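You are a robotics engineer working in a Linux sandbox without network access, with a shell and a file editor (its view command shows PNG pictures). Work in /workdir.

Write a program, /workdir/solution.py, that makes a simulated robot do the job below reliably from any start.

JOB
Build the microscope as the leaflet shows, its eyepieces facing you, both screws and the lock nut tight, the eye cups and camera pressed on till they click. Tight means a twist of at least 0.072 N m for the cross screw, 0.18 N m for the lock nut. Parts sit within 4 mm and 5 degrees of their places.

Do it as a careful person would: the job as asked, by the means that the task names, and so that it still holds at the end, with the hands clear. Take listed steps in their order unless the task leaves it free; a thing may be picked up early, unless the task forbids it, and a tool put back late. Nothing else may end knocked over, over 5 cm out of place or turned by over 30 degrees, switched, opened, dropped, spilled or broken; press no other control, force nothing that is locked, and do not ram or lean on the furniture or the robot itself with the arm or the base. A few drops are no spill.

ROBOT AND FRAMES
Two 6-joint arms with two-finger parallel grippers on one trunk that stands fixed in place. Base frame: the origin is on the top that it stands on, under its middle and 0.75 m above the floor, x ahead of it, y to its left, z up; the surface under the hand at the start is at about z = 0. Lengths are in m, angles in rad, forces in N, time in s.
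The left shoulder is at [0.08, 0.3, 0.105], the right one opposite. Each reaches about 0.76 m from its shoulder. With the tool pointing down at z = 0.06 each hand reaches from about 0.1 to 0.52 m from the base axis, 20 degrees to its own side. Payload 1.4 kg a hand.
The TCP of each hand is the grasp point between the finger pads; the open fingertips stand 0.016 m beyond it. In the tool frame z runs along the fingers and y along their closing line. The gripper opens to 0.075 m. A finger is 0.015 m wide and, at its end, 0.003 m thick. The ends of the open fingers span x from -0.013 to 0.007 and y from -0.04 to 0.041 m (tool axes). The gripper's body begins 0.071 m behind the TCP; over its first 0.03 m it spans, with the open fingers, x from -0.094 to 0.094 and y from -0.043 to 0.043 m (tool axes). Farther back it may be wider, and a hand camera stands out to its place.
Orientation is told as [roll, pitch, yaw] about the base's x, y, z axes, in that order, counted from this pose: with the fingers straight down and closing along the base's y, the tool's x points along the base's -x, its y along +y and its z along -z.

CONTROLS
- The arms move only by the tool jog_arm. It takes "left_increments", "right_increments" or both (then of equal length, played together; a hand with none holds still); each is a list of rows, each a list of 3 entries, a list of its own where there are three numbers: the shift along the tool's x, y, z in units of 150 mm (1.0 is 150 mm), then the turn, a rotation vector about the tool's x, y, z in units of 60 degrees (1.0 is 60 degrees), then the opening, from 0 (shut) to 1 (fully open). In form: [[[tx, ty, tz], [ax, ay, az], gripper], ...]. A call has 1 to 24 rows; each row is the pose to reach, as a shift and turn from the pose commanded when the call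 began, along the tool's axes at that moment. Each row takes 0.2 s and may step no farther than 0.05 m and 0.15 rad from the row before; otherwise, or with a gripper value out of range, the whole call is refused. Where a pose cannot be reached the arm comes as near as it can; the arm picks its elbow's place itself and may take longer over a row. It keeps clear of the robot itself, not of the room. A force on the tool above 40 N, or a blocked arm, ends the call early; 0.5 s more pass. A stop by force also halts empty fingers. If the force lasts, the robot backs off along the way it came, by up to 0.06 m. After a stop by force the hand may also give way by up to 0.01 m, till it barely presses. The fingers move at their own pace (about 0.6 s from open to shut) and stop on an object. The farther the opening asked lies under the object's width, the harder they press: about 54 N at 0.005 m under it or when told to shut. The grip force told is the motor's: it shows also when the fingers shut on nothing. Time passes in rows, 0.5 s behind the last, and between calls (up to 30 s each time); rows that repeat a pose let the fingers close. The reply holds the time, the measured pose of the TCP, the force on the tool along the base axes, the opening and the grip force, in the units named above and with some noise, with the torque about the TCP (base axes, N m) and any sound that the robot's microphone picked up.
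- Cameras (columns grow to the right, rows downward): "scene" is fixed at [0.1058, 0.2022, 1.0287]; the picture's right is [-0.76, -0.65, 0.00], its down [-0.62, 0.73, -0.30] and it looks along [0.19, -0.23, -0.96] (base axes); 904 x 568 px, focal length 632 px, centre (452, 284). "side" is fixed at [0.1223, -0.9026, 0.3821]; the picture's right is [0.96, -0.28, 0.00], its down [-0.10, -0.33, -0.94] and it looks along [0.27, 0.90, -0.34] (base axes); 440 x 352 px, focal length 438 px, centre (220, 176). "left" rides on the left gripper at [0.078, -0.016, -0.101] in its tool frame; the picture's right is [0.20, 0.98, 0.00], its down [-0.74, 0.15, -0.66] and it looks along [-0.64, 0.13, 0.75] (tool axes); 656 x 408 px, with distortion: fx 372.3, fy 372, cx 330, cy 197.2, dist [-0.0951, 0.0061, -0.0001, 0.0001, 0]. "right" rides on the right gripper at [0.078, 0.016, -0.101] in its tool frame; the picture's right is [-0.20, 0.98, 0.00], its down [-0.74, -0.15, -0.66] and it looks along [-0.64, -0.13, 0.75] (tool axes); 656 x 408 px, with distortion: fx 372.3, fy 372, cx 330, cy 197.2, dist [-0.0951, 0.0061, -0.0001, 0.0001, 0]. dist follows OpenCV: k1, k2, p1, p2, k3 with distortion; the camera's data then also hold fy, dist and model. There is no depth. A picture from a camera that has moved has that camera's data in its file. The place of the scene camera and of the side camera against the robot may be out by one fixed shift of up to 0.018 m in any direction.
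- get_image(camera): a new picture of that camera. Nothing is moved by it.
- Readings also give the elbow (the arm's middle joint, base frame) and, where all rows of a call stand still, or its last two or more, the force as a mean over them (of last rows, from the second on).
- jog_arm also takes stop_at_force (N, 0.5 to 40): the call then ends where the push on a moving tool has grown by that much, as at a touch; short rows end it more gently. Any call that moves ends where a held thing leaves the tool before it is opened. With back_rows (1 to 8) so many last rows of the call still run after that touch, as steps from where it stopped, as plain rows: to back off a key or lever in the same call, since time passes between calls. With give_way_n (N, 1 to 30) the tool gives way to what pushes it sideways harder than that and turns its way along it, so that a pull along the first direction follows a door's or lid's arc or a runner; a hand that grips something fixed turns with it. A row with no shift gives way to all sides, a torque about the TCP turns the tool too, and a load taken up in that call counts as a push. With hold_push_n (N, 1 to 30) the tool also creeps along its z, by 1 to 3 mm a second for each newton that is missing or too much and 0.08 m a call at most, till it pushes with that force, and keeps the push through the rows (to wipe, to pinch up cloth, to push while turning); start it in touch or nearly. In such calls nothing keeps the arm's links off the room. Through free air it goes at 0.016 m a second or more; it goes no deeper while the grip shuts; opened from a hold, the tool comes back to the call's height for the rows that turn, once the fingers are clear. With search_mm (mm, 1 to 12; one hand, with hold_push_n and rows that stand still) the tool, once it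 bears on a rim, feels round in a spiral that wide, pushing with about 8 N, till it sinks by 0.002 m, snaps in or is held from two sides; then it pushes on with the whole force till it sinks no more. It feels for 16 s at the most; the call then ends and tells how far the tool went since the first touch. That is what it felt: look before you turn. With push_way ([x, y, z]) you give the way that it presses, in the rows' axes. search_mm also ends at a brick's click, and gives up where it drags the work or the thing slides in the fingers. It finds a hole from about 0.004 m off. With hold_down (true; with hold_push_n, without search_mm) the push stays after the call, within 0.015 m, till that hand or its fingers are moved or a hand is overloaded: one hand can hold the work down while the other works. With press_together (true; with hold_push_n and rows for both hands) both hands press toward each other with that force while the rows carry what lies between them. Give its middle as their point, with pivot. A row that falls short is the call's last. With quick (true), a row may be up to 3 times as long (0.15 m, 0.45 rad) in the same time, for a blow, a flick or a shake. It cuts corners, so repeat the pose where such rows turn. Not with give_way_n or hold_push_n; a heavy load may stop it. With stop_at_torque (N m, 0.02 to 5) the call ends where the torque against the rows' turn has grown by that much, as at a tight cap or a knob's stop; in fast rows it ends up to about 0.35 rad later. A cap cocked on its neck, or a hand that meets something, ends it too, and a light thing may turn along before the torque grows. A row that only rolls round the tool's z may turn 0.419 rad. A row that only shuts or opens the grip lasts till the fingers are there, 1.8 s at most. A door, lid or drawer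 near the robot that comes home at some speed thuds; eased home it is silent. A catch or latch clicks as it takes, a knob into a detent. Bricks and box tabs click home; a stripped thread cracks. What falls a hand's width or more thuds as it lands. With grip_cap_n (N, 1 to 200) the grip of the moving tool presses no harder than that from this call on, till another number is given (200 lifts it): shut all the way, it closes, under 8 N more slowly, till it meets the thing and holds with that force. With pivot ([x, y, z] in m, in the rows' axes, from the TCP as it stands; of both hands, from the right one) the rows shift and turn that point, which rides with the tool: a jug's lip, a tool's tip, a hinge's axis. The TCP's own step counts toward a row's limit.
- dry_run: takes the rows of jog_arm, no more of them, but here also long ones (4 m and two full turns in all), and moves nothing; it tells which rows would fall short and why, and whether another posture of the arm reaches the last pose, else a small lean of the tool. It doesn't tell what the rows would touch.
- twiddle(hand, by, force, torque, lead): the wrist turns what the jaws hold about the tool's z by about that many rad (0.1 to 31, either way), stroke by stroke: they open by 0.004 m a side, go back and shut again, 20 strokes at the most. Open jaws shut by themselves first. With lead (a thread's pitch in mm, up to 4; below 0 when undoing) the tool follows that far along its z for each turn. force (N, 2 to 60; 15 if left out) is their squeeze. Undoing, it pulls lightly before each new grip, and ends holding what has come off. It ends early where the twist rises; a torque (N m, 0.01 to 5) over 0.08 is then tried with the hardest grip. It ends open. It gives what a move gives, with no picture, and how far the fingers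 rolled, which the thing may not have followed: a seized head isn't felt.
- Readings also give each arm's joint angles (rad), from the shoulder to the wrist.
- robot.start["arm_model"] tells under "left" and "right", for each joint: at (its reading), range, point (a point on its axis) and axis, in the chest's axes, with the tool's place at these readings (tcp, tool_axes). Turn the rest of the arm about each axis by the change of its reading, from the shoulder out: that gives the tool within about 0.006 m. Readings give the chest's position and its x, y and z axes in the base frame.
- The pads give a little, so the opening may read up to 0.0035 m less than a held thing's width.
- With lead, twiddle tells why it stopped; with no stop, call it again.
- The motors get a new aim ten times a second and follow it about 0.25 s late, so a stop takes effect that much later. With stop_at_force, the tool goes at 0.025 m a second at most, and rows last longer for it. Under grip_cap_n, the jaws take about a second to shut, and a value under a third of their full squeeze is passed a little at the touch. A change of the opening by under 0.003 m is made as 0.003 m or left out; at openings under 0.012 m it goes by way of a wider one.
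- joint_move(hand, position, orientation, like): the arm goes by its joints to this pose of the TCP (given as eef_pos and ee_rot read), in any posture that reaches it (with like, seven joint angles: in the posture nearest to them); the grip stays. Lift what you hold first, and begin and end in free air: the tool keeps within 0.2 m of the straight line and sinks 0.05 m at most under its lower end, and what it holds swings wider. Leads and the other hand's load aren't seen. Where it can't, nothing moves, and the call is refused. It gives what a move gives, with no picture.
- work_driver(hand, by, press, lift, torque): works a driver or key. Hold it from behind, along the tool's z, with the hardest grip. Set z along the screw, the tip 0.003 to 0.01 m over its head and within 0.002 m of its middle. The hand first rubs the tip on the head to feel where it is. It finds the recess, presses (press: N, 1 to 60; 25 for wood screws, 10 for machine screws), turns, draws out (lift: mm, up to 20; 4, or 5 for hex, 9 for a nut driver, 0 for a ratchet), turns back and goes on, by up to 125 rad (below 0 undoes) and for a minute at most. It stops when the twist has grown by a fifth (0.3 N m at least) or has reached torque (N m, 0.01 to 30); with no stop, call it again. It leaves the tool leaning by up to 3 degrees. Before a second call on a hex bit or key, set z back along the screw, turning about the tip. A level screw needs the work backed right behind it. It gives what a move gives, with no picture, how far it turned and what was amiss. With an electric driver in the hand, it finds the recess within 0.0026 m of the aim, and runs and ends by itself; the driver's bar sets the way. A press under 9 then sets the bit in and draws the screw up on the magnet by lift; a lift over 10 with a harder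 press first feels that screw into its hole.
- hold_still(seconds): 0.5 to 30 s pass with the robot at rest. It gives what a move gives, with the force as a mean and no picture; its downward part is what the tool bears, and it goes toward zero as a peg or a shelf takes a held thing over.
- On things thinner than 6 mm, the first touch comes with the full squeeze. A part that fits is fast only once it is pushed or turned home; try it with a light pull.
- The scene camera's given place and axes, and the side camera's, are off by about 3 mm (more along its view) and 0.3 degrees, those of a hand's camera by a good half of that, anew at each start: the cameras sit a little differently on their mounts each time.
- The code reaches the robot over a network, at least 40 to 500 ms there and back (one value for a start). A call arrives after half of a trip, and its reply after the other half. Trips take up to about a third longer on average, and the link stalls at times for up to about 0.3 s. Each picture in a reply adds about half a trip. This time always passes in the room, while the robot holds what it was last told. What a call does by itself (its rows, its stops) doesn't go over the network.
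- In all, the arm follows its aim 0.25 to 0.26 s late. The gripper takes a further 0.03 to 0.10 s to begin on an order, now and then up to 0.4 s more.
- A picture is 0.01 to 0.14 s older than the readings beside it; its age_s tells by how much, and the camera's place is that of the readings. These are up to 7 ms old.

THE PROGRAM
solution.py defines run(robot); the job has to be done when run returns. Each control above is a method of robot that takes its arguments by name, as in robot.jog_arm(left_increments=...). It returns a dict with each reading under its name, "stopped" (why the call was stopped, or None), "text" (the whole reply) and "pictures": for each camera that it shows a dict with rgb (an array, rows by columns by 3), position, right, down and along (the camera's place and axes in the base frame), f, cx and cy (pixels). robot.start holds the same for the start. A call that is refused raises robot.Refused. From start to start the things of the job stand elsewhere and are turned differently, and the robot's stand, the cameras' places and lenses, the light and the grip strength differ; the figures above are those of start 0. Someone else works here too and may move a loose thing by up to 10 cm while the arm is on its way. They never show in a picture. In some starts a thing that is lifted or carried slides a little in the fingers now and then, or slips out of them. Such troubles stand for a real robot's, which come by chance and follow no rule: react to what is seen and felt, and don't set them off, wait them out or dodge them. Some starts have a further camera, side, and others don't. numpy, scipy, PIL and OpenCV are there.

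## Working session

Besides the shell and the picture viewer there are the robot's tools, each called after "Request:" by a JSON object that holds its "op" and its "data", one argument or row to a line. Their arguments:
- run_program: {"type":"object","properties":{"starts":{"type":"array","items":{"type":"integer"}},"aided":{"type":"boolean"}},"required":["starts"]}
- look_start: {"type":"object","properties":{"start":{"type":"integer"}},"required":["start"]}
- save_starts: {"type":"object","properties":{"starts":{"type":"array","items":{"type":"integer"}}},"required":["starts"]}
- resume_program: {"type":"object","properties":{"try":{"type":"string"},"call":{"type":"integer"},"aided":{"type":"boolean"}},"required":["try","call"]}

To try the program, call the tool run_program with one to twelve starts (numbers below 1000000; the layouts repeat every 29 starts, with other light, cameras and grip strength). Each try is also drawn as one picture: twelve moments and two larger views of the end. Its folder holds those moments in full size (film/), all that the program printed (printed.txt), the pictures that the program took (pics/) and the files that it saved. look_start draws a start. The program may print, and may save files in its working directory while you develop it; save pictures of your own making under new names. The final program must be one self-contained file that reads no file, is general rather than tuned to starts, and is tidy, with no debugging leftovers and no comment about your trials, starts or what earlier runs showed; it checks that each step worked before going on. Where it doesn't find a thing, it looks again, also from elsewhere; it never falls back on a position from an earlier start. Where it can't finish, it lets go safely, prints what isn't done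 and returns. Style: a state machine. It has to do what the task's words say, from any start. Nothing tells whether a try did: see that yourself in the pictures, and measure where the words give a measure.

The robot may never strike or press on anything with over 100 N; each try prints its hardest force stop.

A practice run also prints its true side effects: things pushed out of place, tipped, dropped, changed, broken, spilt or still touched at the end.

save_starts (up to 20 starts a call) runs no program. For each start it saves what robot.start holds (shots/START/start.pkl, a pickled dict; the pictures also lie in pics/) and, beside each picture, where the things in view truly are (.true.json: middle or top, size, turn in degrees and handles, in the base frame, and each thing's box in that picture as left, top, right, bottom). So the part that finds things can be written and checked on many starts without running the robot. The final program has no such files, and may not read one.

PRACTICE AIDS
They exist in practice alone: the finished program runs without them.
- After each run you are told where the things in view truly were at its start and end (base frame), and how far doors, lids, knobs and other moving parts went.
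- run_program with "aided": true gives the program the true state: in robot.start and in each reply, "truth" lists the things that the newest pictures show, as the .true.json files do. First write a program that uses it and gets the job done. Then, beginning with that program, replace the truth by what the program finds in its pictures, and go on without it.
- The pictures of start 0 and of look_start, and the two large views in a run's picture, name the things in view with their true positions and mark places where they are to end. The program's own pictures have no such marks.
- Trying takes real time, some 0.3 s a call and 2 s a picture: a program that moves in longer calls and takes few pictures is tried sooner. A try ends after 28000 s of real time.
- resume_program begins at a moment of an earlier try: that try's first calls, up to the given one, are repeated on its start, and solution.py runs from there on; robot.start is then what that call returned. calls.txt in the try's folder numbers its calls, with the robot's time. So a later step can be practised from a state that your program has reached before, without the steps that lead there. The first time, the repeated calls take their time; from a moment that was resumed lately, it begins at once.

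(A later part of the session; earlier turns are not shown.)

```bash
cd /workdir; sed -n 280,330p src/k_hands.py; sed -n 1,62p src/h_find.py
```

```text
        return thing

    def withdraw(self, arm, stance):
        T = arm.tool.T
        arm.glide([pose(stance.way * 8 * MM) @ T], 4 * MM)
        arm.glide([pose(stance.way * stance.standoff) @ T])

    def put(self, stance):
        """Sets the held thing down on the table. If it stops short at place after place, it hangs lower than was believed."""
        arm = self.arms[stance.hand]
        thing = arm.held

        def goal(height):
            return pose(UP * height) @ stance.T @ inv(thing.local)

        arm.travel(arm.joints_for(goal(HOVER)))
        self.look_at_load(arm)
        note("load", thing.kind.name, twist(thing.local @ stance.grip.T))
        arm.settle(goal(HOVER), 2 * MM)
        arm.glide([goal(4 * MM), goal(-1.5 * MM)], 4 * MM)
        note("put", thing.kind.name, twist(inv(stance.T) @ thing.T))
        miss = apply(thing.T - stance.T, thing.shape.centre)
        if miss[2] > (4 + 3 * arm.balks) * MM or norm(miss[:2]) > 12 * MM:
            arm.balks += 1
            self.world.table.shun(apply(stance.T, thing.shape.centre))
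            arm.glide([pose(UP * HOVER) @ arm.tool.T], 5 * MM)
            raise Trouble("the %s does not come down on the table" % thing.kind.name)
        self.release(arm, stance, None)
        thing.put(shift(*(thing.T - stance.T)[:2, 3], 0) @ stance.T, 1.5 * MM, 2)
        self.withdraw(arm, stance)
        self.look(arm.hand)

    def put_away(self, arm, pick):
        """Sets the held thing down, as it now lies in the fingers, on a free spot near where it came from."""
        hold = copy.copy(pick)
        hold.grip = arm.grasp.shifted(inv(arm.held.local))
        for method, stance in ((Planner, hold), (TightPlanner, hold), (TightPlanner, pick)):
            planner = method(self.world, arm.held)
            errand = planner.transfer([stance], planner.spots(pick.T[:3, 3]))
            if errand:
                return self.put(errand.goal)
        if arm.held.kind.lowest(pick.T) > 0.01:
            raise Stuck("there is no place to put the %s down" % arm.held.kind.name)
        return self.put(pick)

    def lower_and_open(self):
        """The last resort: a held thing is lowered till it rests on something, and let go."""
        for arm in self.arms.values():
            if arm.held:
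                arm.glide([shift(0, 0, -arm.held.kind.lowest(arm.held.T)) @ arm.tool.T], 5 * MM, stop_at_force=10)
                self.forget(arm.held)
from g_world import *
# ---------------------------------------------------------------------------------------------
# Finding things in a picture: patches that aren't table are compared with each kind's looks.

# For each colour, the least and most brightness and paleness of a top, then of a wall.
# Both are reckoned against the table: paleness 0 is its hue, 1 is grey, and more is bluish.
LOOKS = {WHITE: (-0.4, 9, 0.5, 1.6, -1.0, 9, -0.2, 1.6), BLACK: (-9, -0.25, 0.0, 1.75, -9, -0.45, -0.5, 1.75),
         GREY: (-0.8, 0.25, 0.4, 1.7, -9, 0.0, -0.3, 1.7), STEEL: (-0.8, 9, 0.35, 1.7, -1.1, 9, -0.4, 1.7),
         BLUE: (-9, 9, 1.75, 99, -9, 9, 1.3, 99), LENS: (-9, 9, 1.0, 99, -9, 9, 0.5, 99),
         RED: (-9, 9, -99, 99, -9, 9, -99, 99), YELLOW: (-0.6, 9, -99, 0.5, -9, 9, -99, 0.5),
         PAPER: (-1.5, 9, 0.3, 9, -1.5, 9, 0.3, 9), PINE: (-0.5, 9, -0.9, 0.35, -1.2, 9, -0.9, 0.35)}
AROUND = 2 * WOOD


class Search:
    """What a view shows besides the known things."""

    def __init__(self, world, view):
        self.world, self.view, self.picture = world, view, view.picture
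        self.back = inv(view.camera.T)
        self.bodies = [(shape, self.back @ T) for shape, T in ROBOT]
        self.explain()
        self.maps, self.strangers = self.classify(), []

    def explain(self, but=None):
        """Masks out the robot and the known things."""
        self.open = self.picture.free.copy()
        self.others = [(t.shape, self.back @ t.T) for t in self.view.amount if t.known and t is not but] + self.bodies
        for shape, T in self.others:
            for solid in shape.solids:
                self.picture.cover(apply(T, solid.corners), 6 if shape is LEAFLET.shape else 3, self.open)

    def on_table(self, uv, z=0.0):
        T = inv(self.back)
        rays = self.picture.rays(uv) @ T[:3, :3].T
        return T[:3, 3] + rays * ((z - T[2, 3]) / np.minimum(rays[:, 2:], -1e-3))

    def classify(self):
        """For each colour and side, a map of how much each pixel speaks for it; None with no table in view."""
        g = np.log(self.picture.image + 10)
        light, red, yellow = g.mean(-1), g[..., 0] - g[..., 1], g[..., 1] - g[..., 2]
        uv = np.argwhere(self.open[::4, ::4])[:, ::-1] * 4
        x, y, _ = self.on_table(uv).T
        u, v = uv[(x > -0.03) & (x < 0.6) & (y > -0.7) & (y < 0.6)].T
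        warm = (red[v, u] > 0.08) & (red[v, u] < 0.42) & (yellow[v, u] > 0.22) & (yellow[v, u] < 0.55)
        if warm.sum() < 300:
            return None
        u, v = u[warm], v[warm]
        red, yellow = red - np.median(red[v, u]), yellow - np.median(yellow[v, u])
        pale = -(0.18 * red + 0.25 * yellow) / 0.095
        hue = (np.abs(pale) < 0.35) & (red < 0.15)
        share = (hue & (light > np.median(light[v, u]) - 0.7)).astype(np.float32)
        light = light - (cv2.blur(light * share, (101, 101)) + 0.02 * np.median(light[v, u])) / (cv2.blur(share, (101, 101)) + 0.02)
        self.wood, self.light = hue & (light > -0.6), light
        uv = np.argwhere(cv2.erode((self.wood & self.open)[::2, ::2], np.ones((3, 3), np.uint8)))[:, ::-1] * 2
        x, y, _ = self.on_table(uv).T
        uv = np.vstack([uv[(x > -0.08) & (x < 0.72) & (np.abs(y) < 0.86)], np.c_[u, v][:3]])
        self.top = cv2.fillConvexPoly(np.zeros_like(self.open), cv2.convexHull(uv.astype(np.int32)), 1)
        maps = np.zeros((2 * len(ALBEDO), *light.shape), np.float32)
        maps[AROUND] = np.where(self.wood, 1, -1)
        for colour, limits in LOOKS.items():
            for side, (dark, bright, least, most) in enumerate((limits[:4], limits[4:])):
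```

```bash
cd /workdir; cat src/c_parts.py; cat dev.py rs.sh fixes.py | head -220
```

```text
from b_shape import *
# ---------------------------------------------------------------------------------------------
# The kit. Each part stands on its z = 0; its front is toward -y.

UP = np.array([0.0, 0, 1])
DOWN = np.diag([-1.0, 1, -1, 1])
LEANS = (0, 10, 20, 27, 33, 39, 45, 51, 57, 64, 72)
SIDES, ENDS, ROUND = (90, -90), (0, 180), range(0, 360, 30)


class Grip:
    """The tool's pose in a part's frame, and the width between the pads. They shut on a soft part only by squash.

    axis is the frame of the pinched piece, where that is round. Fingers that come askew turn the part into the grip squared.
    Shut fingers don't hold the part but draw it along by pull."""

    def __init__(self, T, width, cost, lean, spot, squash, axis):
        self.T, self.width, self.cost, self.lean, self.spot, self.squash, self.axis = T, width, cost, lean, spot, squash, axis
        self.squared = self.pull = None

    @property
    def held(self):
        return self.squared or self

    def shifted(self, T, **changes):
        grip = copy.copy(self)
        vars(grip).update(changes, T=T)
        return grip


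def pinch(point, headings, width, cost=0.0, spots=((-1, 6),), leans=LEANS, frame=np.eye(4), squash=0.0):
    """Grips that close on a point of a part. A heading is the way the fingers lean; they close across it.

    A spot is the place (x, z) on the pads, in the tool frame, that meets the point."""
    return [Grip(frame @ mm(*point) @ rz(heading * DEG) @ ry(-lean * DEG) @ DOWN @ rz(flip) @ mm(-x, 0, -z),
                 width * MM, cost + 0.01 * z, lean, np.array([x, 0, z]) * MM, squash * MM, frame @ mm(*point) if headings is ROUND else None)
            for heading in headings for lean in leans for flip in (0, math.pi) for x, z in spots]


def toppled(solids, tilt, azimuth):
    """The pose of a body that lies on the table with this direction of its own pointing up."""
    T = ry(-tilt * DEG) @ rz(-azimuth * DEG)
    return shift(0, 0, -min(apply(T, solid.skin(1.5 * MM))[:, 2].min() for solid in solids)) @ T


class Kind:
    """A kind of thing: its shape, how many turns leave it alike (0: all), its mass and its grips.

    rest is how it is laid out and falls are the other ways in which it can come to lie.
    gap is how near the fingers may come to other things when they take it."""

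    def __init__(self, name, solids, folds, mass=0.0, grips=(), step=1.5, rest=np.eye(4), falls=(), gap=0.8, blur=0.35):
        self.name, self.shape, self.folds, self.mass, self.gap = name, Shape(solids, step, blur), folds, mass, gap * MM
        self.grips, self.rests, self.colour = list(grips), [rest] + [toppled(solids, *fall) for fall in falls], solids[0].colour
        self.colours = [2 * solid.colour + side for solid in solids[:2] for side in (0, 1)]
        self.turns = [rz(2 * math.pi * k / (folds or 24)) for k in range(folds or 24)]
        self.skin = np.vstack([solid.skin(6 * self.shape.step) for solid in solids])
        self.sizes = np.array([0.12 if self.colour in (STEEL, PINE) else 0.55, 2.0]) * self.shape.radius

    def has_heading(self, T):
        """Whether it makes a difference how a part in this pose is turned on the table."""
        return self.folds or abs(T[2, 2]) < 0.9

    def lowest(self, T):
        return apply(T, self.skin)[:, 2].min()

    def laid(self, rest, place, yaw):
        """The pose of a part that rests with its middle over a place."""
        T = rz(yaw) @ rest
        return shift(*(place - apply(T, self.shape.centre))[:2], 0) @ T


def dots(z, d, x, y=0):
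    """A pair of dark holes in a face."""
    return [Solid(BLACK, (z - 1, z + 0.05), d=d, at=(s * x, y), weight=3, ends=(1,)) for s in (1, -1)]


def sleeve(colour, height):
    return Solid(colour, (0, height), box=(36, 32), hole=(24.5, 20.5), bevel=0.6)


TIPS = ((0, 12), (4, 12.5), (-3, 12.5))
CORNERS_OF_PADS = ((0, 13), (4, 13.5), (-3, 13.5))
ON_SIDE, ON_FACE, ON_HEAD = (90, 0), (90, 90), (180, 0)
LYING = mm(0, 0, 2.5) @ ry(83.5 * DEG)
OCULAR = mm(0, -43.5, 52) @ rx(45 * DEG)

BASE = Kind("base", [
    Solid(WHITE, (2.7, 18), box=(160, 200), corner=10.5, bevel=1.1),
    Solid(WHITE, (18, 21), d=69.5, bore=60.4, at=(0, -30), weight=0.5),
    Solid(WHITE, (18, 21), box=(91, 47), hole=(84.4, 40.3), at=(0, 60), weight=0.5), *dots(18, 4.2, 32, 60),
    *(Solid(GREY, (18, 28.8), d=5, at=(x, -6), bevel=1) for x in (46, -46))], 1, 1.0, step=2.5)
DISC = Kind("stage disc", [Solid(BLACK, (0, 7), d=60, bevel=0.5), Solid(BLACK, (3.1, 6.5), d=60.1, ends=(-1,))], 0, 0.03,
            pinch((0, 0, 4), [0], 60, spots=((0, 13.7), (4, 14), (-3, 14))))
CLIP = Kind("stage clip", [
    Solid(STEEL, (0, 17), d=12, bevel=0.4), Solid(BLACK, (16, 17.05), d=4.8, weight=2, ends=(1,)),
    Solid(STEEL, (7.4, 8.2), box=(29, 8.1), at=(19.5, 0), ends=(1,))], 1, 0.01,
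    pinch((0, 0, 11), ENDS, 12, spots=((0, 9),)) + pinch((0, 0, 14), ROUND, 12, 0.3, TIPS[:1])
    + pinch((25, 0, 7.8), ENDS, 8.1, 1.5, TIPS[:1]), step=1)
COLUMN = Kind("column", [
    Solid(STEEL, (0, 8), box=(84, 40), bevel=0.3, ends=(1,)), Solid(STEEL, (8, 165.5), box=(24, 20), bevel=0.4),
    Solid(STEEL, (165.5, 178.6), d=7.5, bevel=0.8), *dots(8, 5.2, 32)], 2, 0.4,
    [g for z, cost in ((150, 1.2), (115, 0.9), (80, 0.2), (50, 0)) for leans, more in ((LEANS[:-3], 0), (LEANS[-3:], 0.7))
     for heading, width in ((0, 20), (90, 24)) for g in pinch((0, 0, z), [heading], width, cost + more, leans=leans)],
    step=2, falls=[(93.6, 90), (100.8, 0)])
SCREW = Kind("screw", [Solid(STEEL, (0, 15), d=5, bevel=0.6), Solid(STEEL, (15, 18.9), d=8.6, bevel=0.9)], 0, 0.004,
             pinch((0, 0, 16.7), [0], 8.6, spots=CORNERS_OF_PADS, leans=LEANS + (83.5, 95, 105, 115, 125, 135))
             + pinch((9.4, 0, 3.2), [90], 19, 2.0, ((0, 13.8), (5, 14.2), (-4, 14.2)), frame=inv(LYING)),
             step=0.8, rest=LYING, gap=-0.3, blur=0.9)
LONG = Kind("long spacer", [sleeve(BLACK, 70)], 2, 0.06,
            [g for ahead in (0, -8) for g in pinch((ahead, 0, 60), [0], 32) + pinch((0, ahead, 60), [90], 36)], falls=[ON_SIDE, ON_FACE])
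LAMP = Kind("ring lamp", [
    sleeve(GREY, 20), Solid(GREY, (0, 13.5), box=(22, 32), at=(0, -31.5), bevel=0.5),
    Solid(GREY, (0, 16), d=90, bore=56, at=(0, -90), bevel=0.5),
    Solid(YELLOW, (15, 16.1), d=78, bore=68, at=(0, -90), weight=0.6)], 1, 0.15,
    [g for y in (-4, -10) for g in pinch((0, y, 13), SIDES, 36, spots=((0, 9),), leans=LEANS + (16, 24))]
    + [g for x in (36.5, -36.5) for g in pinch((x, -90, 10), SIDES, 17, 1.0, ((0, 10),))]
    + pinch((0, -126.5, 10), ENDS, 17, 1.5, ((0, 10),)), step=2)
SHORT = Kind("short spacer", [sleeve(RED, 20)], 2, 0.02,
             [g for ahead in (0, -8) for point, heading, width in (((ahead, 0, 13), 0, 32), ((0, ahead, 13), 90, 36))
              for g in pinch(point, [heading], width, spots=((-1, 9),))], falls=[ON_SIDE, ON_FACE])
FOCUS = Kind("focus arm", [
    sleeve(WHITE, 50), Solid(WHITE, (0, 46), box=(38, 39), at=(0, -36.7), bevel=3),
    Solid(WHITE, (0, 15.8), d=64, bore=51, at=(0, -90), bevel=0.5),
    *(Solid(BLACK, (18.8, 33), d=32.4, frame=mm(0, -36.8, 24.3) @ ry(a * DEG), bevel=1) for a in SIDES)], 1, 0.25,
    pinch((0, -37, 27), SIDES, 66, spots=((-1, 4),)) + pinch((0, -2, 38), SIDES, 36, 0.2), falls=[(90, -90), (174.3, 90)])
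NUT = Kind("lock nut", [Solid(BLACK, (0, 17), d=32.3, bevel=1)], 0, 0.02, pinch((0, 0, 9), [0], 32, spots=((0, 11),)), falls=[ON_SIDE])
BARREL = Kind("zoom barrel", [
    Solid(BLACK, (0, 43.7), d=49.3, bevel=1), Solid(WHITE, (43.7, 56), d=58.3, bevel=0.5),
    Solid(BLACK, (56, 74.2), d=58.6, bevel=0.3), Solid(WHITE, (74.2, 91.5), d=58.3, bevel=2),
    Solid(STEEL, (91.5, 101.8), d=35.8, bevel=1), Solid(LENS, (101, 101.9), d=23.7, ends=(1,))], 0, 0.3,
    pinch((0, 0, 78), [0], 58), falls=[ON_SIDE])
HEAD = Kind("binocular head", [
    Solid(WHITE, (0, 37.8), box=(56.5, 52.5), at=(0, 6.5), bevel=2), Solid(STEEL, (37.8, 47.7), d=20, at=(0, 14.5), bevel=1),
    Solid(WHITE, (-48, -28), box=(92, 27), frame=OCULAR, bevel=2), Solid(WHITE, (0, 18), box=(56.4, 20), at=(0, -23.5), bevel=1),
    *(Solid(BLACK, (-28, 0), d=28.2, bore=23.6, at=(x, 0), frame=OCULAR, bevel=0.3) for x in (31, -31))], 1, 0.25,
    pinch((0, 18, 27), SIDES, 56) + pinch((0, 14.5, 43.5), ROUND, 20, 0.5, TIPS[:1])
    + [g for x in (31, -31) for g in pinch((x, 0, -14), ROUND, 28.2, 2.5, leans=(0, 20, 39, 57, 75, 90), frame=OCULAR)],
    falls=[(90, -90), (64.6, 90), (166.2, -90)])
EYEPIECE = Kind("eyepiece", [
    Solid(STEEL, (0, 20), d=23, bevel=0.6), Solid(BLACK, (20, 44.3), d=27.6, bevel=1.2),
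    Solid(YELLOW, (25.2, 27.8), d=27.9, weight=0.5), Solid(LENS, (43, 44.5), d=18, ends=(1,))], 0, 0.03,
    pinch((0, 0, 34), [0], 27.6), falls=[ON_SIDE, ON_HEAD])
CUP = Kind("eye cup", [Solid(BLUE, (0, 16), d=34, bore=27.7, bevel=1), Solid(BLUE, (10, 12), d=28.6, bore=19.6)], 0, 0.01,
           pinch((0, 0, 9), [0], 34, spots=((0, 10),), squash=2.7), falls=[ON_SIDE, ON_HEAD], blur=0.6)
TUBE = Kind("camera tube", [Solid(STEEL, (0, 33.7), d=30, bevel=1), Solid(BLACK, (33.7, 41), d=21.6, bevel=1)], 0, 0.04,
            pinch((0, 0, 23), [0], 30), falls=[ON_SIDE, ON_HEAD])
CAMERA = Kind("camera", [
    Solid(BLUE, (8, 44.5), box=(40.6, 40.6), bevel=2), Solid(BLACK, (0, 8), d=30, bevel=0.5),
    Solid(BLACK, (43, 44.6), box=(15.8, 5.7), weight=2, ends=(1,))], 2, 0.05,
    pinch((0, 0, 30), (0, 90), 40) + pinch((0, 0, 36), (0, 90), 40, 0.1, leans=(51, 57, 61)), falls=[ON_SIDE, ON_HEAD])

BLOCK = Kind("wooden block", [Solid(PINE, (0, 11.3), box=(64, 24), bevel=0.4), *dots(11.3, 4.9, 18)], 2)
LEAFLET = Kind("leaflet", [Solid(PAPER, (0, 297), box=(2, 420), frame=ry(30 * DEG)),
                           Solid(PAPER, (0, 1.5), box=(150, 420), at=(80, 0), weight=0)], 1, step=6)
POLE = Solid(BLACK, (0, 900), d=50)
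STAND = Shape([Solid(BLACK, (0, 40), d=120), POLE], 50)
ARM_FOOT = Shape([Solid(BLACK, (0, 22), box=(80, 204)), Solid(BLACK, (0, 150), d=110)], 50)
FOOT_ZONE = Shape([Solid(BLACK, (0, 58), box=(66, 202)), Solid(BLACK, (0, 116), d=126)], 50)


class Thread:
    """A thread's travel in its turns, the twist that shows it is tight, the squeeze, and the fingertips' height on its head."""

    TURNS = 6

    def __init__(self, travel, twist, squeeze, over):
        self.travel, self.twist, self.squeeze, self.over = travel * MM, twist, squeeze, over * MM

    def advance(self, angle):
        """How far the head goes down when the hand swings by an angle, of which the pads lose a little."""
        return self.travel * max(angle - 1 * DEG, 0) / (2 * math.pi * self.TURNS)


class Step:
    """A part's place on another one, how deep it goes into or over it, and how far short the hand may let go.

    A part that spins is free to turn in its seat. One with a tilt goes in edge first."""

    def __init__(self, name, kind, carrier, seat, depth, short=0.0, thread=None, clicks=False, spins=False, tilt=0.0):
        self.name, self.kind, self.carrier, self.seat, self.tilt = name, kind, carrier, seat, tilt * DEG
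        self.depth, self.short, self.thread, self.clicks, self.spins = depth * MM, short * MM, thread, clicks, spins
        self.highest = thread.travel + 4 * MM if thread else 3.5 * MM if clicks else 2.2 * MM
        self.play = spread(0.25 * MM, np.array([0.3, 0.3, 4 if spins else 0.7 if kind.folds else 0.1]))

    def offset(self, thing):
        """How far a thing on the carrier is off its place."""
        return min((twist(inv(self.seat @ turn) @ thing.local) for turn in self.kind.turns), key=lambda x: abs(x[5]))

    def place(self, thing, carrier):
        """Takes a part to lie about as it does when it is let go in its seat."""
        A = adjoint(pose(thing.shape.centre))
        doubt = A @ spread(1.5 * MM, np.array([2, 2, 3 if self.kind.folds else 0.1])) @ A.T
        thing.reset(carrier, self.seat @ shift(0, 0, self.thread.travel if self.thread else 0), doubt)
        thing.known, thing.play = True, self.play

    def is_home(self, thing, clicked):
        """A click that was heard says more than a picture does."""
        offset = self.offset(thing) / (2.5 if self.clicks and clicked else 1)
        return offset[2] < self.highest and norm(offset[:2]) < 3 * MM and norm(offset[3:5]) < (12 if self.thread else 7 if self.clicks else 4) * DEG

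    def seat_in_belief(self, thing):
        """Takes a part to sit as it should. One that spins keeps the heading that was seen."""
        heading, doubt = 0.0, self.play.copy()
        if self.spins:
            heading, doubt[5, 5] = self.offset(thing)[5], thing.doubt(thing.parent)[5, 5]
        thing.reset(thing.parent, self.seat @ rz(heading), doubt)


SWING = math.atan2(24, 46)
STEPS = [
    Step("stage disc", DISC, "base", mm(0, -30, 18), 3, 2.3, tilt=4),
    Step("left clip", CLIP, "base", mm(-46, -6, 18) @ rz(-SWING), 11, spins=True),
    Step("right clip", CLIP, "base", mm(46, -6, 18) @ rz(math.pi + SWING), 11, spins=True),
    Step("column", COLUMN, "base", mm(0, 60, 18), 3),
    Step("left screw", SCREW, "base", mm(-32, 60, 11), 15, 7.5, Thread(5, 0.08, 55, -1.6)),
    Step("right screw", SCREW, "base", mm(32, 60, 11), 15, 7.5, Thread(5, 0.08, 55, -1.6)),
    Step("long spacer", LONG, "column", mm(0, 0, 8), 157.5),
    Step("ring lamp", LAMP, "column", mm(0, 0, 78), 87.5),
    Step("short spacer", SHORT, "column", mm(0, 0, 98), 67.5),
    Step("focus arm", FOCUS, "column", mm(0, 0, 118), 47.5),
    Step("lock nut", NUT, "column", mm(0, 0, 168), 10.6, 9, Thread(9, 0.2, 25, 4)),
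    Step("zoom barrel", BARREL, "focus arm", mm(0, -90, -28), 44),
    Step("binocular head", HEAD, "zoom barrel", mm(0, 0, 91.7), 10, spins=True),
    Step("left eyepiece", EYEPIECE, "binocular head", OCULAR @ mm(-31, 0, -20), 20),
    Step("right eyepiece", EYEPIECE, "binocular head", OCULAR @ mm(31, 0, -20), 20),
    Step("left eye cup", CUP, "binocular head", OCULAR @ mm(-31, 0, 16), 8, clicks=True),
    Step("right eye cup", CUP, "binocular head", OCULAR @ mm(31, 0, 16), 8, clicks=True),
    Step("camera tube", TUBE, "binocular head", mm(0, 14.5, 37.8), 10),
    Step("camera", CAMERA, "binocular head", mm(0, 14.5, 71.5), 7.5, clicks=True, spins=True),
]
# dev harness: call counting, checkpoints, overlays, truth
import sys,os,pickle,json,time,io
sys.path[:0]=['/workdir','/workdir/src']
import importlib
MODS=sorted(f[:-3] for f in os.listdir('/workdir/src') if f.endswith('.py'))
top=importlib.import_module(MODS[-1]); globals().update({k:v for k,v in vars(top).items() if not k.startswith('__')})
import dv
from t6 import KN,truth_pose,things_of,LEAF,desc
import resource
def fmt(x):
    if isinstance(x,np.ndarray):
        if x.shape==(6,): return '[%s|%s]'%(' '.join('%.1f'%(v*1e3) for v in x[:3]),' '.join('%.1f'%(v/DEG) for v in x[3:]))
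        return '['+' '.join('%.3g'%v for v in x.ravel())+']'
    return '%.4g'%x if isinstance(x,float) else str(x)
class Rob:
    def __init__(s,robot): s.r,s.n,s.start,s.Refused,s.t,s.truth=robot,0,robot.start,robot.Refused,0,None; s.log=open('log.txt','w')
    def __getattr__(s,k):
        def f(**kw):
            s.n+=1; r=getattr(s.r,k)(**kw); s.t=r.get('time_s',s.t)
            if 'truth' in r: s.truth=things_of(r['truth'])
            ex=[l for l in r.get('text','').split('\n') if not l.startswith(('time_s','left_','right_','chest','stops so far')) and 'joints allow' not in l and (k!='get_image' or 'heard' in l or 'snap' in l)]
            if ex: s.note('   !',' / '.join(ex)[:400])
            return r
        return f
    def note(s,*a): print(s.n,*map(fmt,a),file=s.log,flush=True)
R=[None]
def _note(*a): R[0].note(*a) if R[0] else print(*map(fmt,a))
for m in MODS:
    if hasattr(sys.modules[m],'note'): sys.modules[m].note=_note; sys.modules[m].desc=desc
note=_note
NAMED={}
for k,v in list(globals().items()):
    if isinstance(v,Kind):
        NAMED[k]=v; NAMED[k+'.s']=v.shape
        for i,g in enumerate(v.grips): NAMED[f'{k}.g{i}']=g
for i,st in enumerate(STEPS): NAMED[f'st{i}']=st
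IDS={id(v):k for k,v in NAMED.items()}
class Pk(pickle.Pickler):
    def persistent_id(s,o): return 'robot' if isinstance(o,Rob) else 'blanks' if type(o) is dict and isinstance(o.get('right'),Picture) else IDS.get(id(o))
class Up(pickle.Unpickler):
    def persistent_load(s,k): return R[0] if k=='robot' else World.blanks if k=='blanks' else NAMED[k]
World.blanks={h:Picture(pickle.load(open('/workdir/shots/1/start.pkl','rb'))['pictures'][h]) for h in HANDS}
def save(obj,tag):
    os.makedirs('ck',exist_ok=True); Pk(open(f'ck/{R[0].n}.pkl','wb')).dump(obj); note('== checkpoint',tag,'t=%.0f cpu=%.0f'%(R[0].t,time.process_time()))
def restore(path):
    if R[0] is not None: R[0].n=int(os.path.basename(path)[:-4])
    return Up(open(path,'rb')).load()
import zlib
_view,_follow=World.view,World.follow
def view(w,data,name):
    if R[0] is not None:
        f=io.BytesIO(); d=dict(data); d['rgb']=cv2.imencode('.png',np.asarray(d['rgb']))[1]; Pk(f).dump((w,d,name)); os.makedirs('o',exist_ok=True)
        open(f'o/{R[0].n or name}.z','wb').write(zlib.compress(f.getvalue(),1))
    return _view(w,data,name)
def brief(v): return ' '.join(f'{t.kind.name.split()[-1][:5]}:{v.amount[t]:.0f}/{q:.2f}' for t,q in v.quality.items())
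def follow(w,v,*a,**k):
    _follow(w,v,*a,**k)
    if R[0] is not None: note('  look',brief(v))
    return v
World.view,World.follow=view,follow
def rundir(r):
    import glob; r=str(r); return glob.glob(f'/workdir/runs/{int(r.split("_")[0]):03d}_start{r.split("_")[1] if "_" in r else "*"}')[0]
def replay(r,n):
    while str(n).isdigit() and int(n)>0 and not os.path.exists(f'{rundir(r)}/o/{n}.z'): n=int(n)-1
    w,d,name=Up(io.BytesIO(zlib.decompress(open(f'{rundir(r)}/o/{n}.z','rb').read()))).load(); d['rgb']=cv2.imdecode(d['rgb'],1)
    return w,d,name
def start(robot):
    R[0]=Rob(robot); return R[0]
def from_truth(w,truth):
    for t in truth:
        k=KN.get(t['name'])
        if k is None: continue
        T=truth_pose(t,k)
        if any(x.kind is k and norm(apply(x.T,k.shape.centre)-apply(T,k.shape.centre))<0.012 for x in w.known()): continue
        x=next((x for x in w.things if x.kind is k and not x.known),None)
        if x: x.put(T,1.5*MM,1.5 if k.folds or k is SCREW else .1)
import o_job,traceback
o_job.desc=desc
UPTO=[99]; CAP=[2300]
def _ck(job):
    job.trouble=job.__dict__.get('trouble')
    save(job,'%s next=%s'%(job.step and job.step.name,job.state and job.state.__name__))
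    if len(job.built)-1>=UPTO[0] or R[0].n>CAP[0]: job.state=None
o_job.checkpoint=_ck
def go(robot,resume=None,upto=99,fix=None):
    rob=start(robot); UPTO[0]=upto
    try:
        job=restore(f'/workdir/runs/{resume[0]}/ck/{resume[1]}.pkl') if resume else Job(rob)
        if fix: job=fix(job,rob) or job
        job.run()
    except Exception: note(traceback.format_exc())
Lost.__reduce__=lambda s:(Lost,(s.thing,))
Arm.holding=0.0
World.clicked=False
Thing.rise=UP*HOVER
Thing.play=np.zeros((6,6))
Tool.slack=0.0
World.refused=[]
World.rng=np.random.default_rng(0)
if os.getcwd()=='/workdir' and os.path.exists('v/a.png'): os.remove('v/a.png')
class RR: Refused=KeyError
World.thudded=False
Grip.squared=None
Grip.pull=None
Thing.misses=0
Thing.fallen=False
Arm.balks=0
#!/bin/sh
# rs.sh TRY CALL UPTO [fixname]: write a solution.py that resumes the job (TRY - = fresh)
if [ "$1" = - ]; then R=None; else R="('$1',$2)"; fi
printf "import sys; sys.path.insert(0,'/workdir')\nfrom fixes import *\ndef run(robot): go(robot,$R,$3,${4:-None})\n" > /workdir/solution.py
from dev import *
def old(x,rob):
    H,built,st=x; J=Job.__new__(Job); J.hands,J.world,J.built,J.troubles,J.errands=H,H.world,built,0,0
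    built['column'].reset(H.world.base,STEPS[3].seat.copy(),loosely(COLUMN.shape,.1*MM,.05))
    J.errand=Errand.__new__(Errand); J.errand.thing=st; J.state=J.turn
    st.reset(H.world.base,STEPS[4].seat@mm(0,0,5),loosely(SCREW.shape,.2*MM,.05))
    return J
def again(J,rob):
    J.state,J.troubles,J.errands,J.robot=J.plan,0,0,rob; J.__dict__.setdefault('tries',collections.Counter()); J.__dict__.setdefault('undone',[])
def head1(J,rob):
    again(J,rob); w=J.world
    h=next(t for t in w.things if t.kind is HEAD); h.local=h.local@mm(0,-6.5,0)
    J.built['zoom barrel'].local=STEPS[11].seat.copy()
def truthlog(rob):
    l0=Hands.look
    def look(H,*a,**k):
        v=l0(H,*a,**k); s=[f"{t['name']} {t['centre']} {t['yaw']} {t['tilt']}" for t in rob.truth or [] if any(x in t['name'] for x in('cup','camera','head')) and t['centre'][2]>0.2]
        if s: note('   T',s)
        return v
    Hands.look=look
def head2(J,rob):
    head1(J,rob); truthlog(rob)
def cam1(J,rob):
    again(J,rob); truthlog(rob); J.tries.clear(); J.state=J.press
def cupx(J,rob):
    again(J,rob); H,w=J.hands,J.world
    def st():
        cups=[t for t in w.movable() if t.kind is CUP]
        for k in range(16):
            cup=cups[k//8%2]; P=Planner(w,cup); gs=[g for g in P.grips if g.lean==10]
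            opts=[s for g in gs for o in P.reaches('right',cup.T,g,UP*HOVER)[:12] for s in [P.stance('right',cup.T,g,UP*HOVER,[o])] if s]
            s=opts[w.rng.integers(len(opts))]
            try: arm=H.reach_for(cup,s)
            except Trouble as e: note('X',e); continue
            r=lambda: '%.1f/%.1f'%(arm.tool.width*1e3,arm.reply['right_grip_force'])
            a=[r()]; m=k%4
            if m==0: arm.grip(31.3*MM,200)
            if m==1: arm.grip(0.0,4)
            if m==2: arm.grip(0.0,8)
            if m==3: arm.grip(29*MM,200)
            a.append(r()); arm.play([arm.aim]*3); a.append(r())
            T=arm.tool.T; H.clasp(arm,cup,s.grip); arm.holding=0
            arm.glide([pose(UP*HOVER)@T],5*MM); a.append(r())
            v=H.look('right'); tr=[t['centre'] for t in rob.truth if 'cup' in t['name'] and norm(np.array(t['centre'][:2])-cup.T[:2,3])<.03]
            note('CUP',m,desc(s),'%.0f'%(s.opening*1e3),*a,v.quality.get(cup),tr)
            arm.glide([T],4*MM); H.release(arm,s,None); arm.grip(s.opening,200); cup.put(shift(*cup.T[:2,3],0),1.5*MM,.1); H.withdraw(arm,s)
        for m in (31.3,29,25):
            arm.grip(FULL); arm.grip(m*MM); a=[r()]; arm.play([arm.aim]*3); note('EMPTY',m,a,r())
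    J.state=st
def dropper(kinds):
  def fix(J,rob):
    again(J,rob); H,w=J.hands,J.world; rng=np.random.default_rng(int(os.getcwd().split('start')[-1]))
    def tru(k): return [(t['centre'],t['yaw'],t.get('tilt')) for t in rob.truth or [] if KN.get(t['name']) is k]
    def st():
        for k,lean in kinds:
          try:
            t=min((t for t in w.movable() if t.kind is k),key=lambda t:norm(t.T[:3,3]-EASY_PLACE)); P=Planner(w,t)
            picks=[s for s in P.all_picks]; sp=P.spots((t.T[:3,3]+EASY_PLACE)/2)
            if not picks: note('DROP nopick',k.name); continue
            s=picks[0]; H.pick(t,s); arm=H.arms[s.hand]; space=Space(w,s.hand,w.obstacles(t))
            for i in range(3000):
                T=k.laid(ry(lean*DEG*rng.uniform(.8,1.1))@rz(rng.uniform(0,6.3)),sp[rng.integers(min(len(sp),5))],rng.uniform(0,6.3)); T=shift(0,0,rng.uniform(.03,.07)-k.lowest(T))@T
                q=arm.tool.rough_joints(T@inv(t.local))
                if joint_room(q)>.1 and min(space.gaps(q,FULL,apply(t.local,k.skin)))>.012: break
            else: note('DROP noq',k.name); H.put(s); continue
            arm.travel(q); note('DROP',k.name,t.T[:3,3],t.T[2,:3]); t.attach(None); arm.tool.load=0.; arm.grip(FULL); arm.play([arm.aim]*4)
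            H.forget(t); H.find([t],t.T[:2,3]); note('FOUND',k.name,t.known,apply(t.T,k.shape.centre),t.T[2,:3],t.worth,tru(k))
            for i in range(6):
              try:
                if not t.known: break
                if i and t.T[2,2]>.99 and H.finds_in_place(t) and t.T[2,2]>.99: note('UPRIGHT',k.name,apply(t.T,k.shape.centre),tru(k)); break
                if not i: H.finds_in_place(t); note('CHECKED',k.name,t.known,t.T[2,:3],tru(k))
                if t.T[2,2]>.99: continue
                J.errand=e=rescue(w,t)
                if not e: note('NOWAY'); break
                note('errand',e.thing.kind.name,desc(e.pick),desc(e.goal),e.goal.T[2,:3])
                J.take()==J.set_down and J.set_down()
              except Trouble as x:
                note('TROUBLE',x); J.trouble=x; J.recover()
          except Trouble as x: note('TROUBLE2',x); J.trouble=x; J.recover()
        H.park_both(); J.state=None
    J.state=st
  return fix
dropA=dropper([(EYEPIECE,80),(NUT,100),(TUBE,80),(CAMERA,90),(SHORT,90),(CUP,60)])
dropB=dropper([(BARREL,70),(COLUMN,50),(HEAD,70),(FOCUS,60),(LONG,70),(NUT,120)])
def stg(J,rob):
    again(J,rob); J.tries.clear(); d0=Hands.draw_in
    def d(H,t,s):
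        tr=lambda:[x['centre'] for x in rob.truth or [] if 'cup' in x['name']]
        note('HOOK',t.T[:3,3],tr()); d0(H,t,s); note('HOOKED',t.T[:3,3],tr())
    Hands.draw_in=d
def liftx(J,rob):
    again(J,rob); H,w=J.hands,J.world
    def tru():
        r=rob.get_image(camera='scene'); return [(t['centre'],t['yaw'],t.get('tilt')) for t in rob.truth if 'base' in t['name']]
    def st():
        f=Facing(H,J.built['column']); base,seat=f.base,f.column.local
        arm=H.seize(f.column,f.stance); f.column.reset(base,seat,f.column.play)
        held=inv(base.T)@arm.tool.T; note('START',tru(),arm.force)
        ps=f.poses[:f.count]; ps=[between(A,B,s) for A,B in zip(ps,ps[1:]) for s in (.5,1)]
        k0=next(k for k,T in enumerate(ps) if abs(yaw_of(inv(ps[0])@T))>.01); ps=ps[:k0+24]
        for n,lift in enumerate((20,16,12,7,25)):
            seq=ps if n==0 else ps[k0:] if n%2==0 else ps[k0:][::-1]
            arm.play([arm.command(seq[0]@held,UP*lift*s) for s in ((.3,.6,1,1,1) if n==0 else (1,1,1))]); note('LIFTED',lift,tru(),arm.force,arm.tool.width,twist(inv(seq[0]@held)@arm.tool.T))
            for part in (seq[:len(seq)//2],seq[len(seq)//2:]):
                arm.play([arm.command(T@held,UP*lift) for T in part]); note('TURNED',lift,round(yaw_of(part[-1])/DEG),part[-1][:2,3],tru(),arm.force,np.array(arm.reply[arm.hand+'_wrist_torque']),arm.tool.width,twist(inv(part[-1]@held)@arm.tool.T))
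        J.state=None
    J.state=st
```

```bash
cd /workdir; cat src/j_arm.py; grep -n "def transfer" -A42 src/i_plan.py; grep -n "def spots" -A22 src/i_plan.py
```

```text
from i_plan import *
# ---------------------------------------------------------------------------------------------
# Moving an arm. Goals are true poses of the tool; what is sent is in terms of its readings.

FULL = 75 * MM


class Trouble(Exception):
    """Something has not gone as planned."""

    weight = 1


class Stuck(Trouble):
    """No way to go on is found among the things as they are believed to stand."""

    weight = 4


class Lost(Trouble):
    """A thing is not where it was believed to be."""

    def __init__(self, thing):
        super().__init__("the %s is not in its place" % thing.kind.name)
        self.thing = thing


class Arm:
    def __init__(self, robot, world, hand):
        self.robot, self.world, self.hand, self.tool = robot, world, hand, world.tools[hand]
        self.aim = self.told = told_pose(robot.start, hand)
        self.opening, self.cap, self.reply, self.holding = FULL, 200, robot.start, 0.0
        self.lead, self.camera_offsets, self.grasp, self.balks = np.zeros(6), [], None, 0
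        self.read_picture(robot.start["pictures"][hand])

    def read_picture(self, data):
        """A picture's camera data are a newer reading of the pose, with a small fixed offset."""
        T = camera_pose(data) @ inv(MOUNT[self.hand])
        self.camera_offsets.append(T[:3, 3] - told_pose(self.reply, self.hand)[:3, 3])
        self.told = pose(-np.median(self.camera_offsets, 0)) @ T
        self.tool.read(self.told)

    @property
    def held(self):
        return next((thing for thing in self.world.known() if thing.parent is self.tool), None)

    @property
    def force(self):
        return np.array(self.reply[self.hand + "_wrist_force"])

    def play(self, goals, **options):
        """Sends poses as rows, and tells whether all of them were played."""
        poses = [self.aim]
        for T in goals:
            x = twist(inv(poses[-1]) @ T)
            n = int(max(norm(x[:3]) / 0.045, norm(x[3:]) / 0.14)) + 1
            poses += [poses[-1] @ nudge(x * (i + 1) / n) for i in range(n)]
        for k in range(1, len(poses), 20):
            steps = [twist(inv(self.aim) @ T) for T in poses[k:k + 20]]
            rows = [[(x[:3] / 0.15).tolist(), (x[3:] / (60 * DEG)).tolist(), self.opening / FULL] for x in steps]
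            self.reply = self.robot.jog_arm(**{self.hand + "_increments": rows}, **options)
            azimuths = np.array([wrist_azimuth(self.hand, T) for T in poses[k:k + 20]])
            swings = [a for a in azimuths[-1] - azimuths if abs(a) > 0.6 * DEG]
            self.aim, self.told = poses[k:k + 20][-1], told_pose(self.reply, self.hand)
            self.tool.read(self.told, swings[-1] if swings else 0.0)
            self.tool.width = self.reply[self.hand + "_gripper_width"]
            self.world.listen(self.reply)
            slack = self.reply[self.hand + "_grip_force"] < 0.6
            if self.held and (self.tool.width < self.holding - 4 * MM or self.grasp.squash and slack):
                self.aim = self.told
                raise Lost(self.held)
            if self.reply["stopped"] or "out of reach" in self.reply["text"] or "would meet" in self.reply["text"]:
                self.aim = self.told
                return False
        return True

    def joints_for(self, T):
        q = self.tool.joints_for(T)
        if joint_room(q) < -0.03:
            raise Trouble("the %s arm does not reach" % self.hand)
        return q

    def command(self, T, push=None):
        """The pose to ask for so that the tool truly comes to T, and there pushes with the fingertips if it is to."""
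        q = self.joints_for(T)
        X = forward(self.hand, q if push is None else np.clip(q + self.tool.leading(q, FINGERTIP, push), JOINT_LOW, JOINT_HIGH))
        return pose(X[:3, 3] + self.lead[:3], rotation(self.lead[3:]) @ X[:3, :3])

    def glide(self, goals, pace=0.01, **options):
        """Goes along straight lines through the goals, by pace metres a row."""
        poses = []
        for start, T in zip([self.tool.T] + goals, goals):
            x = twist(inv(start) @ T)
            n = int(max(norm(x[:3]) / pace, norm(x[3:]) / min(10 * pace, 0.12))) + 1
            poses += [self.command(between(start, T, (k + 1) / n)) for k in range(n)]
        return self.play(poses, **options)

    def settle(self, T, tolerance, point=(0, 0, 0), axis=UP):
        """Creeps to T till a point of the tool is within tolerance of its place there, and less nearly along an axis.

        Small shifts come out more exactly than turns do, so the tool is turned only where it has to be.
        Where something holds it up, it doesn't push on."""
        tries = []
        for _ in range(8):
            q, place = self.joints_for(T), apply(self.told, point)
            X = forward(self.hand, q)
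            error, turn = apply(X, point) - place, rotvec(X[:3, :3] @ self.told[:3, :3].T)
            turn = 0.8 * turn * (norm(turn) > 0.5 * DEG + 5 * tolerance)
            if norm(error - 0.5 * axis * (axis @ error)) < tolerance and not turn.any() or norm(self.aim[:3, 3] - X[:3, 3]) > 0.025:
                break
            tries.append((norm(error), self.aim))
            if len(tries) > 2 and 1 * MM < tries[-1][0] > 0.6 * tries[-3][0]:
                note("   held up", error * 1000)
                self.play([tries[-3][1]])
                break
            swing = wrist_azimuth(self.hand, pose(error) @ self.told) - self.tool.q[0]
            q[0] += (self.tool.slack + math.copysign(Tool.PLAY, swing)) * (abs(swing) > 0.04 * DEG)
            if not self.play([pose(apply(forward(self.hand, q), point) - place) @ about(place, nudge(np.r_[0, 0, 0, turn])) @ self.aim]):
                break
        self.keep_aim(T)

    def keep_aim(self, T):
        """Takes the present command as the one that brings the tool to T."""
        X = forward(self.hand, self.joints_for(T))
        self.lead = np.r_[self.aim[:3, 3] - X[:3, 3], rotvec(self.aim[:3, :3] @ X[:3, :3].T)]

    def travel(self, q, opening=None, floor=0.0):
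        """Goes to these joint readings. Empty fingers take up an opening where they have room for it: before, after or in between."""
        space = Space(self.world, self.hand, self.world.obstacles(self.held), floor=floor)
        stop, widths = None, np.linspace(self.opening, self.opening if opening is None or self.held else opening, 5)
        if abs(widths[-1] - widths[0]) > 1 * MM:
            stop = next((p for p in (self.tool.q, q) if min(space.gaps(p, width)[0] for width in widths) > 7 * MM), PARK[self.hand])
            if stop is not self.tool.q:
                self.follow(space, stop)
            self.grip(opening)
        if stop is not q:
            self.follow(space, q)

    def follow(self, space, q):
        """Goes to these joint readings on a path that is clear of everything."""
        load = self.held and apply(self.held.local, self.held.kind.skin)
        path = space.path(self.tool.q, q, self.tool.width, load)
        if path is None:
            self.world.refused.append((self.hand, q))
            raise Trouble("the %s arm finds no free path" % self.hand)
        poses, start = [], inverse(self.hand, self.aim)
        for a, b in zip([self.tool.q if start is None else start] + path, path):
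            poses += joint_rows(self.hand, a, b)
        self.lead = np.zeros(6)
        if not self.play(poses) and np.abs(self.tool.q - q).max() > 0.06:
            self.world.refused.append((self.hand, q))
            if "would meet" in self.reply["text"]:
                self.play([forward(self.hand, space.roomier(self.tool.q, self.tool.width, load))])
            raise Trouble("the %s arm was stopped on its way" % self.hand)
        self.aim = between(self.aim, self.told, 0.25)

    def grip(self, opening, cap=None, then=(), **options):
        """Opens or shuts the fingers, then goes on through some poses. Gives the width."""
        self.opening = opening
        if cap is not None and cap != self.cap:
            self.cap = options["grip_cap_n"] = cap
        self.play([self.aim, *then], **options)
        return self.tool.width


def joint_rows(hand, a, b):
    """Tool poses along a line of joint angles, with a gentle start and end."""
    frames = [forward(hand, a + (b - a) * s) for s in np.linspace(0, 1, 13)]
    steps = np.array([twist(inv(A) @ B) for A, B in zip(frames, frames[1:])])
    rows = 12 * max(np.linalg.norm(steps[:, :3], axis=1).max() / 0.04, np.linalg.norm(steps[:, 3:], axis=1).max() / 0.125)
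    speeds = np.r_[0.25, 0.6, np.ones(max(math.ceil(rows - 1.7), 0)), 0.55, 0.22, 0.08] if rows > 0.35 else np.ones(1)
    return [forward(hand, a + (b - a) * s) for s in np.cumsum(speeds) / speeds.sum()]
248:    def transfer(self, picks, spots, grips=None):
249-        """An errand that sets the part down on a spot from where it can be taken in its turn, in one of each hand's given grips."""
250-        future = Planner(self.world, self.thing, added=self.world.coming(self.kind), rest=self.rest)
251-        grips = grips or dict.fromkeys(HANDS, table_grips(self.kind, 0, self.rest > 0))
252-        for spot in spots[:120] if picks else ():
253-            found = []
254-            for T in future.rests(spot):
255-                later = next((stance for hand in HANDS for stance in future.picks(hand, T, grips[hand], 1)), None)
256-                puts = ((pick, self.stance(pick.hand, T, pick.grip.held, UP * HOVER)) for pick in picks if later)
257-                pick, put = next((pair for pair in puts if pair[1]), (None, None))
258-                if put:
259-                    found.append(Errand(self.thing, pick, put, False, later.cost))
260-            if found:
261-                return cheapest(found)[0]
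262-        return None
263-
264-
265-class TightPlanner(Planner):
266-    """Plans for a thing that no ordinary grip gets at, with little room to spare."""
267-
268-    BODY_GAP, ARRIVAL_GAP, LENIENCE = 1.5 * MM, 2 * MM, 5.5 * MM
269-
270-    @functools.cached_property
271-    def all_picks(self):
272-        T, rise = self.thing.T, self.thing.rise
273-        options = [(self.crowding(hand, [P @ grip.T], grip.width + 7 * MM) + grip.cost + strain / 4, hand, grip, (strain, P))
274-                   for hand in HANDS if self.near(hand, T) for grip in tip_grips(self.kind) for strain, P in self.reaches(hand, T, grip, rise)]
275-        stances = (self.stance(hand, T, grip, rise, [option]) for cost, hand, grip, option in sorted(options, key=lambda option: option[0])
276-                   if cost < math.inf and is_sound(self.kind, grip.held))
277-        return cheapest(itertools.islice(filter(None, stances), 12))
278-
279-
280-class HookPlanner(Planner):
281-    """Plans for a ring that lies too far out for any grip: the shut fingertips bear on it and draw it toward the arm.
282-
283-    They go to its far edge if they can. Drawn by its near edge it may tumble, which brings it nearer too."""
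284-
285-    @functools.cached_property
286-    def all_picks(self):
287-        skin, middle = apply(self.thing.T, self.kind.skin), apply(self.thing.T, self.kind.shape.centre)
288-        top = skin[skin[:, 2] > skin[:, 2].max() - 2 * MM] - middle * (1, 1, 0)
289-        for far in (True, False) if self.kind is CUP else ():
290-            stances = []
--
315:    def transfer(self, picks, spots, grips=None):
316-        return next((Errand(self.thing, pick, pick, False) for pick in picks), None)
317-
318-
319-class Errand:
320-    """A thing to pick up, and the stance in which it is fitted or else set down."""
321-
322-    def __init__(self, thing, pick, goal, fits, cost=0.0):
323-        self.thing, self.pick, self.goal, self.fits, self.cost = thing, pick, goal, fits, pick.cost + goal.cost + cost
324-
325-
326-class Fetching:
327-    """Chooses the next errand for a step: the fitting itself, a change of grip, or clearing something away."""
328-
329-    def __init__(self, world, step, carrier):
330-        self.world, self.step, self.seat = world, step, carrier.T @ step.seat
331-        self.loose = world.movable()
332-        self.planners = [Planner(world, thing) for thing in self.loose if thing.kind is step.kind]
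333-
334-    def fittings(self, planner):
335-        return cheapest(s for hand in HANDS for s in planner.fittings(hand, self.seat, self.step, table_grips(planner.kind)))
336-
337-    def direct(self, planner, fittings):
338-        goals = {(s.hand, s.grip): s for s in fittings}
339-        return cheapest(Errand(planner.thing, pick, goals[hand, pick.grip], True) for hand in HANDS
340-                        for pick in planner.picks(hand, planner.thing.T, [s.grip for s in fittings if s.hand == hand], 6, planner.thing.rise))
341-
342-    def regrip(self, planner, onward):
343-        spots = planner.spots((planner.thing.T[:3, 3] + self.world.base.T[:3, 3]) / 2)
344-        return cheapest([planner.transfer(planner.all_picks, spots, {hand: [s.grip for s in onward if s.hand == hand] for hand in HANDS})])
345-
346-    def errand(self, choosy):
347-        """A choosy search changes the grip where that gives a clearly better fitting."""
348-        fittings = [self.fittings(planner) for planner in self.planners]
349-        if not any(fittings):
350-            return clearing(self.world, self.fittings(Planner(self.world, self.planners[0].thing, self.loose)))
351-        for slack in (0.6, math.inf) if choosy else (math.inf,):
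352-            for way in (self.direct, self.regrip):
353-                found = cheapest(errand for planner, options in zip(self.planners, fittings) if options
354-                                 for errand in way(planner, [s for s in options if s.cost < options[0].cost + slack]))
355-                if found:
356-                    return found[0]
357-        return next(filter(None, (rescue(self.world, planner.thing) for planner in self.planners)), None)
218:    def spots(self, near):
219-        """Free places on the table, the nearest to a point and the roomiest first."""
220-        size = min(self.kind.shape.high[:2] - self.kind.shape.centre[:2])
221-        points = self.world.table.clear_points(size + 0.015)
222-        away = np.min([np.linalg.norm(points[:, :2] - root[:2], axis=1) for root in ROOT.values()], 0)
223-        points = points[(away > 0.17) & (away < 0.57)]
224-        balls = np.c_[points[:, :2], np.full(len(points), 0.08), np.zeros(len(points))]
225-        room = np.full(len(points), 0.09)
226-        for shape, T in self.others + ROBOT:
227-            for z in (0.004, 0.03):
228-                balls[:, 2] = z
229-                room = np.minimum(room, shape.distance(apply(inv(T), balls[:, :3])) + (0.0 if shape.high[2] > 0.03 else 0.01))
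230-        order = np.argsort(np.linalg.norm(points[:, :2] - near[:2], axis=1) - 3 * room)
231-        spots = []
232-        for p in points[order[room[order] > size + 0.02]]:
233-            if all(norm(p - other) > 0.035 for other in spots):
234-                spots.append(p)
235-        return spots
236-
237-    def rests(self, spot):
238-        """The poses in which the part can stand on a spot with room round it."""
239-        rest = self.kind.rests[self.rest]
240-        poses = [self.kind.laid(rest, spot, k * math.pi / 6) for k in range(12 if rest[2, 2] < 0.9 else 12 // (self.kind.folds or 12))]
```

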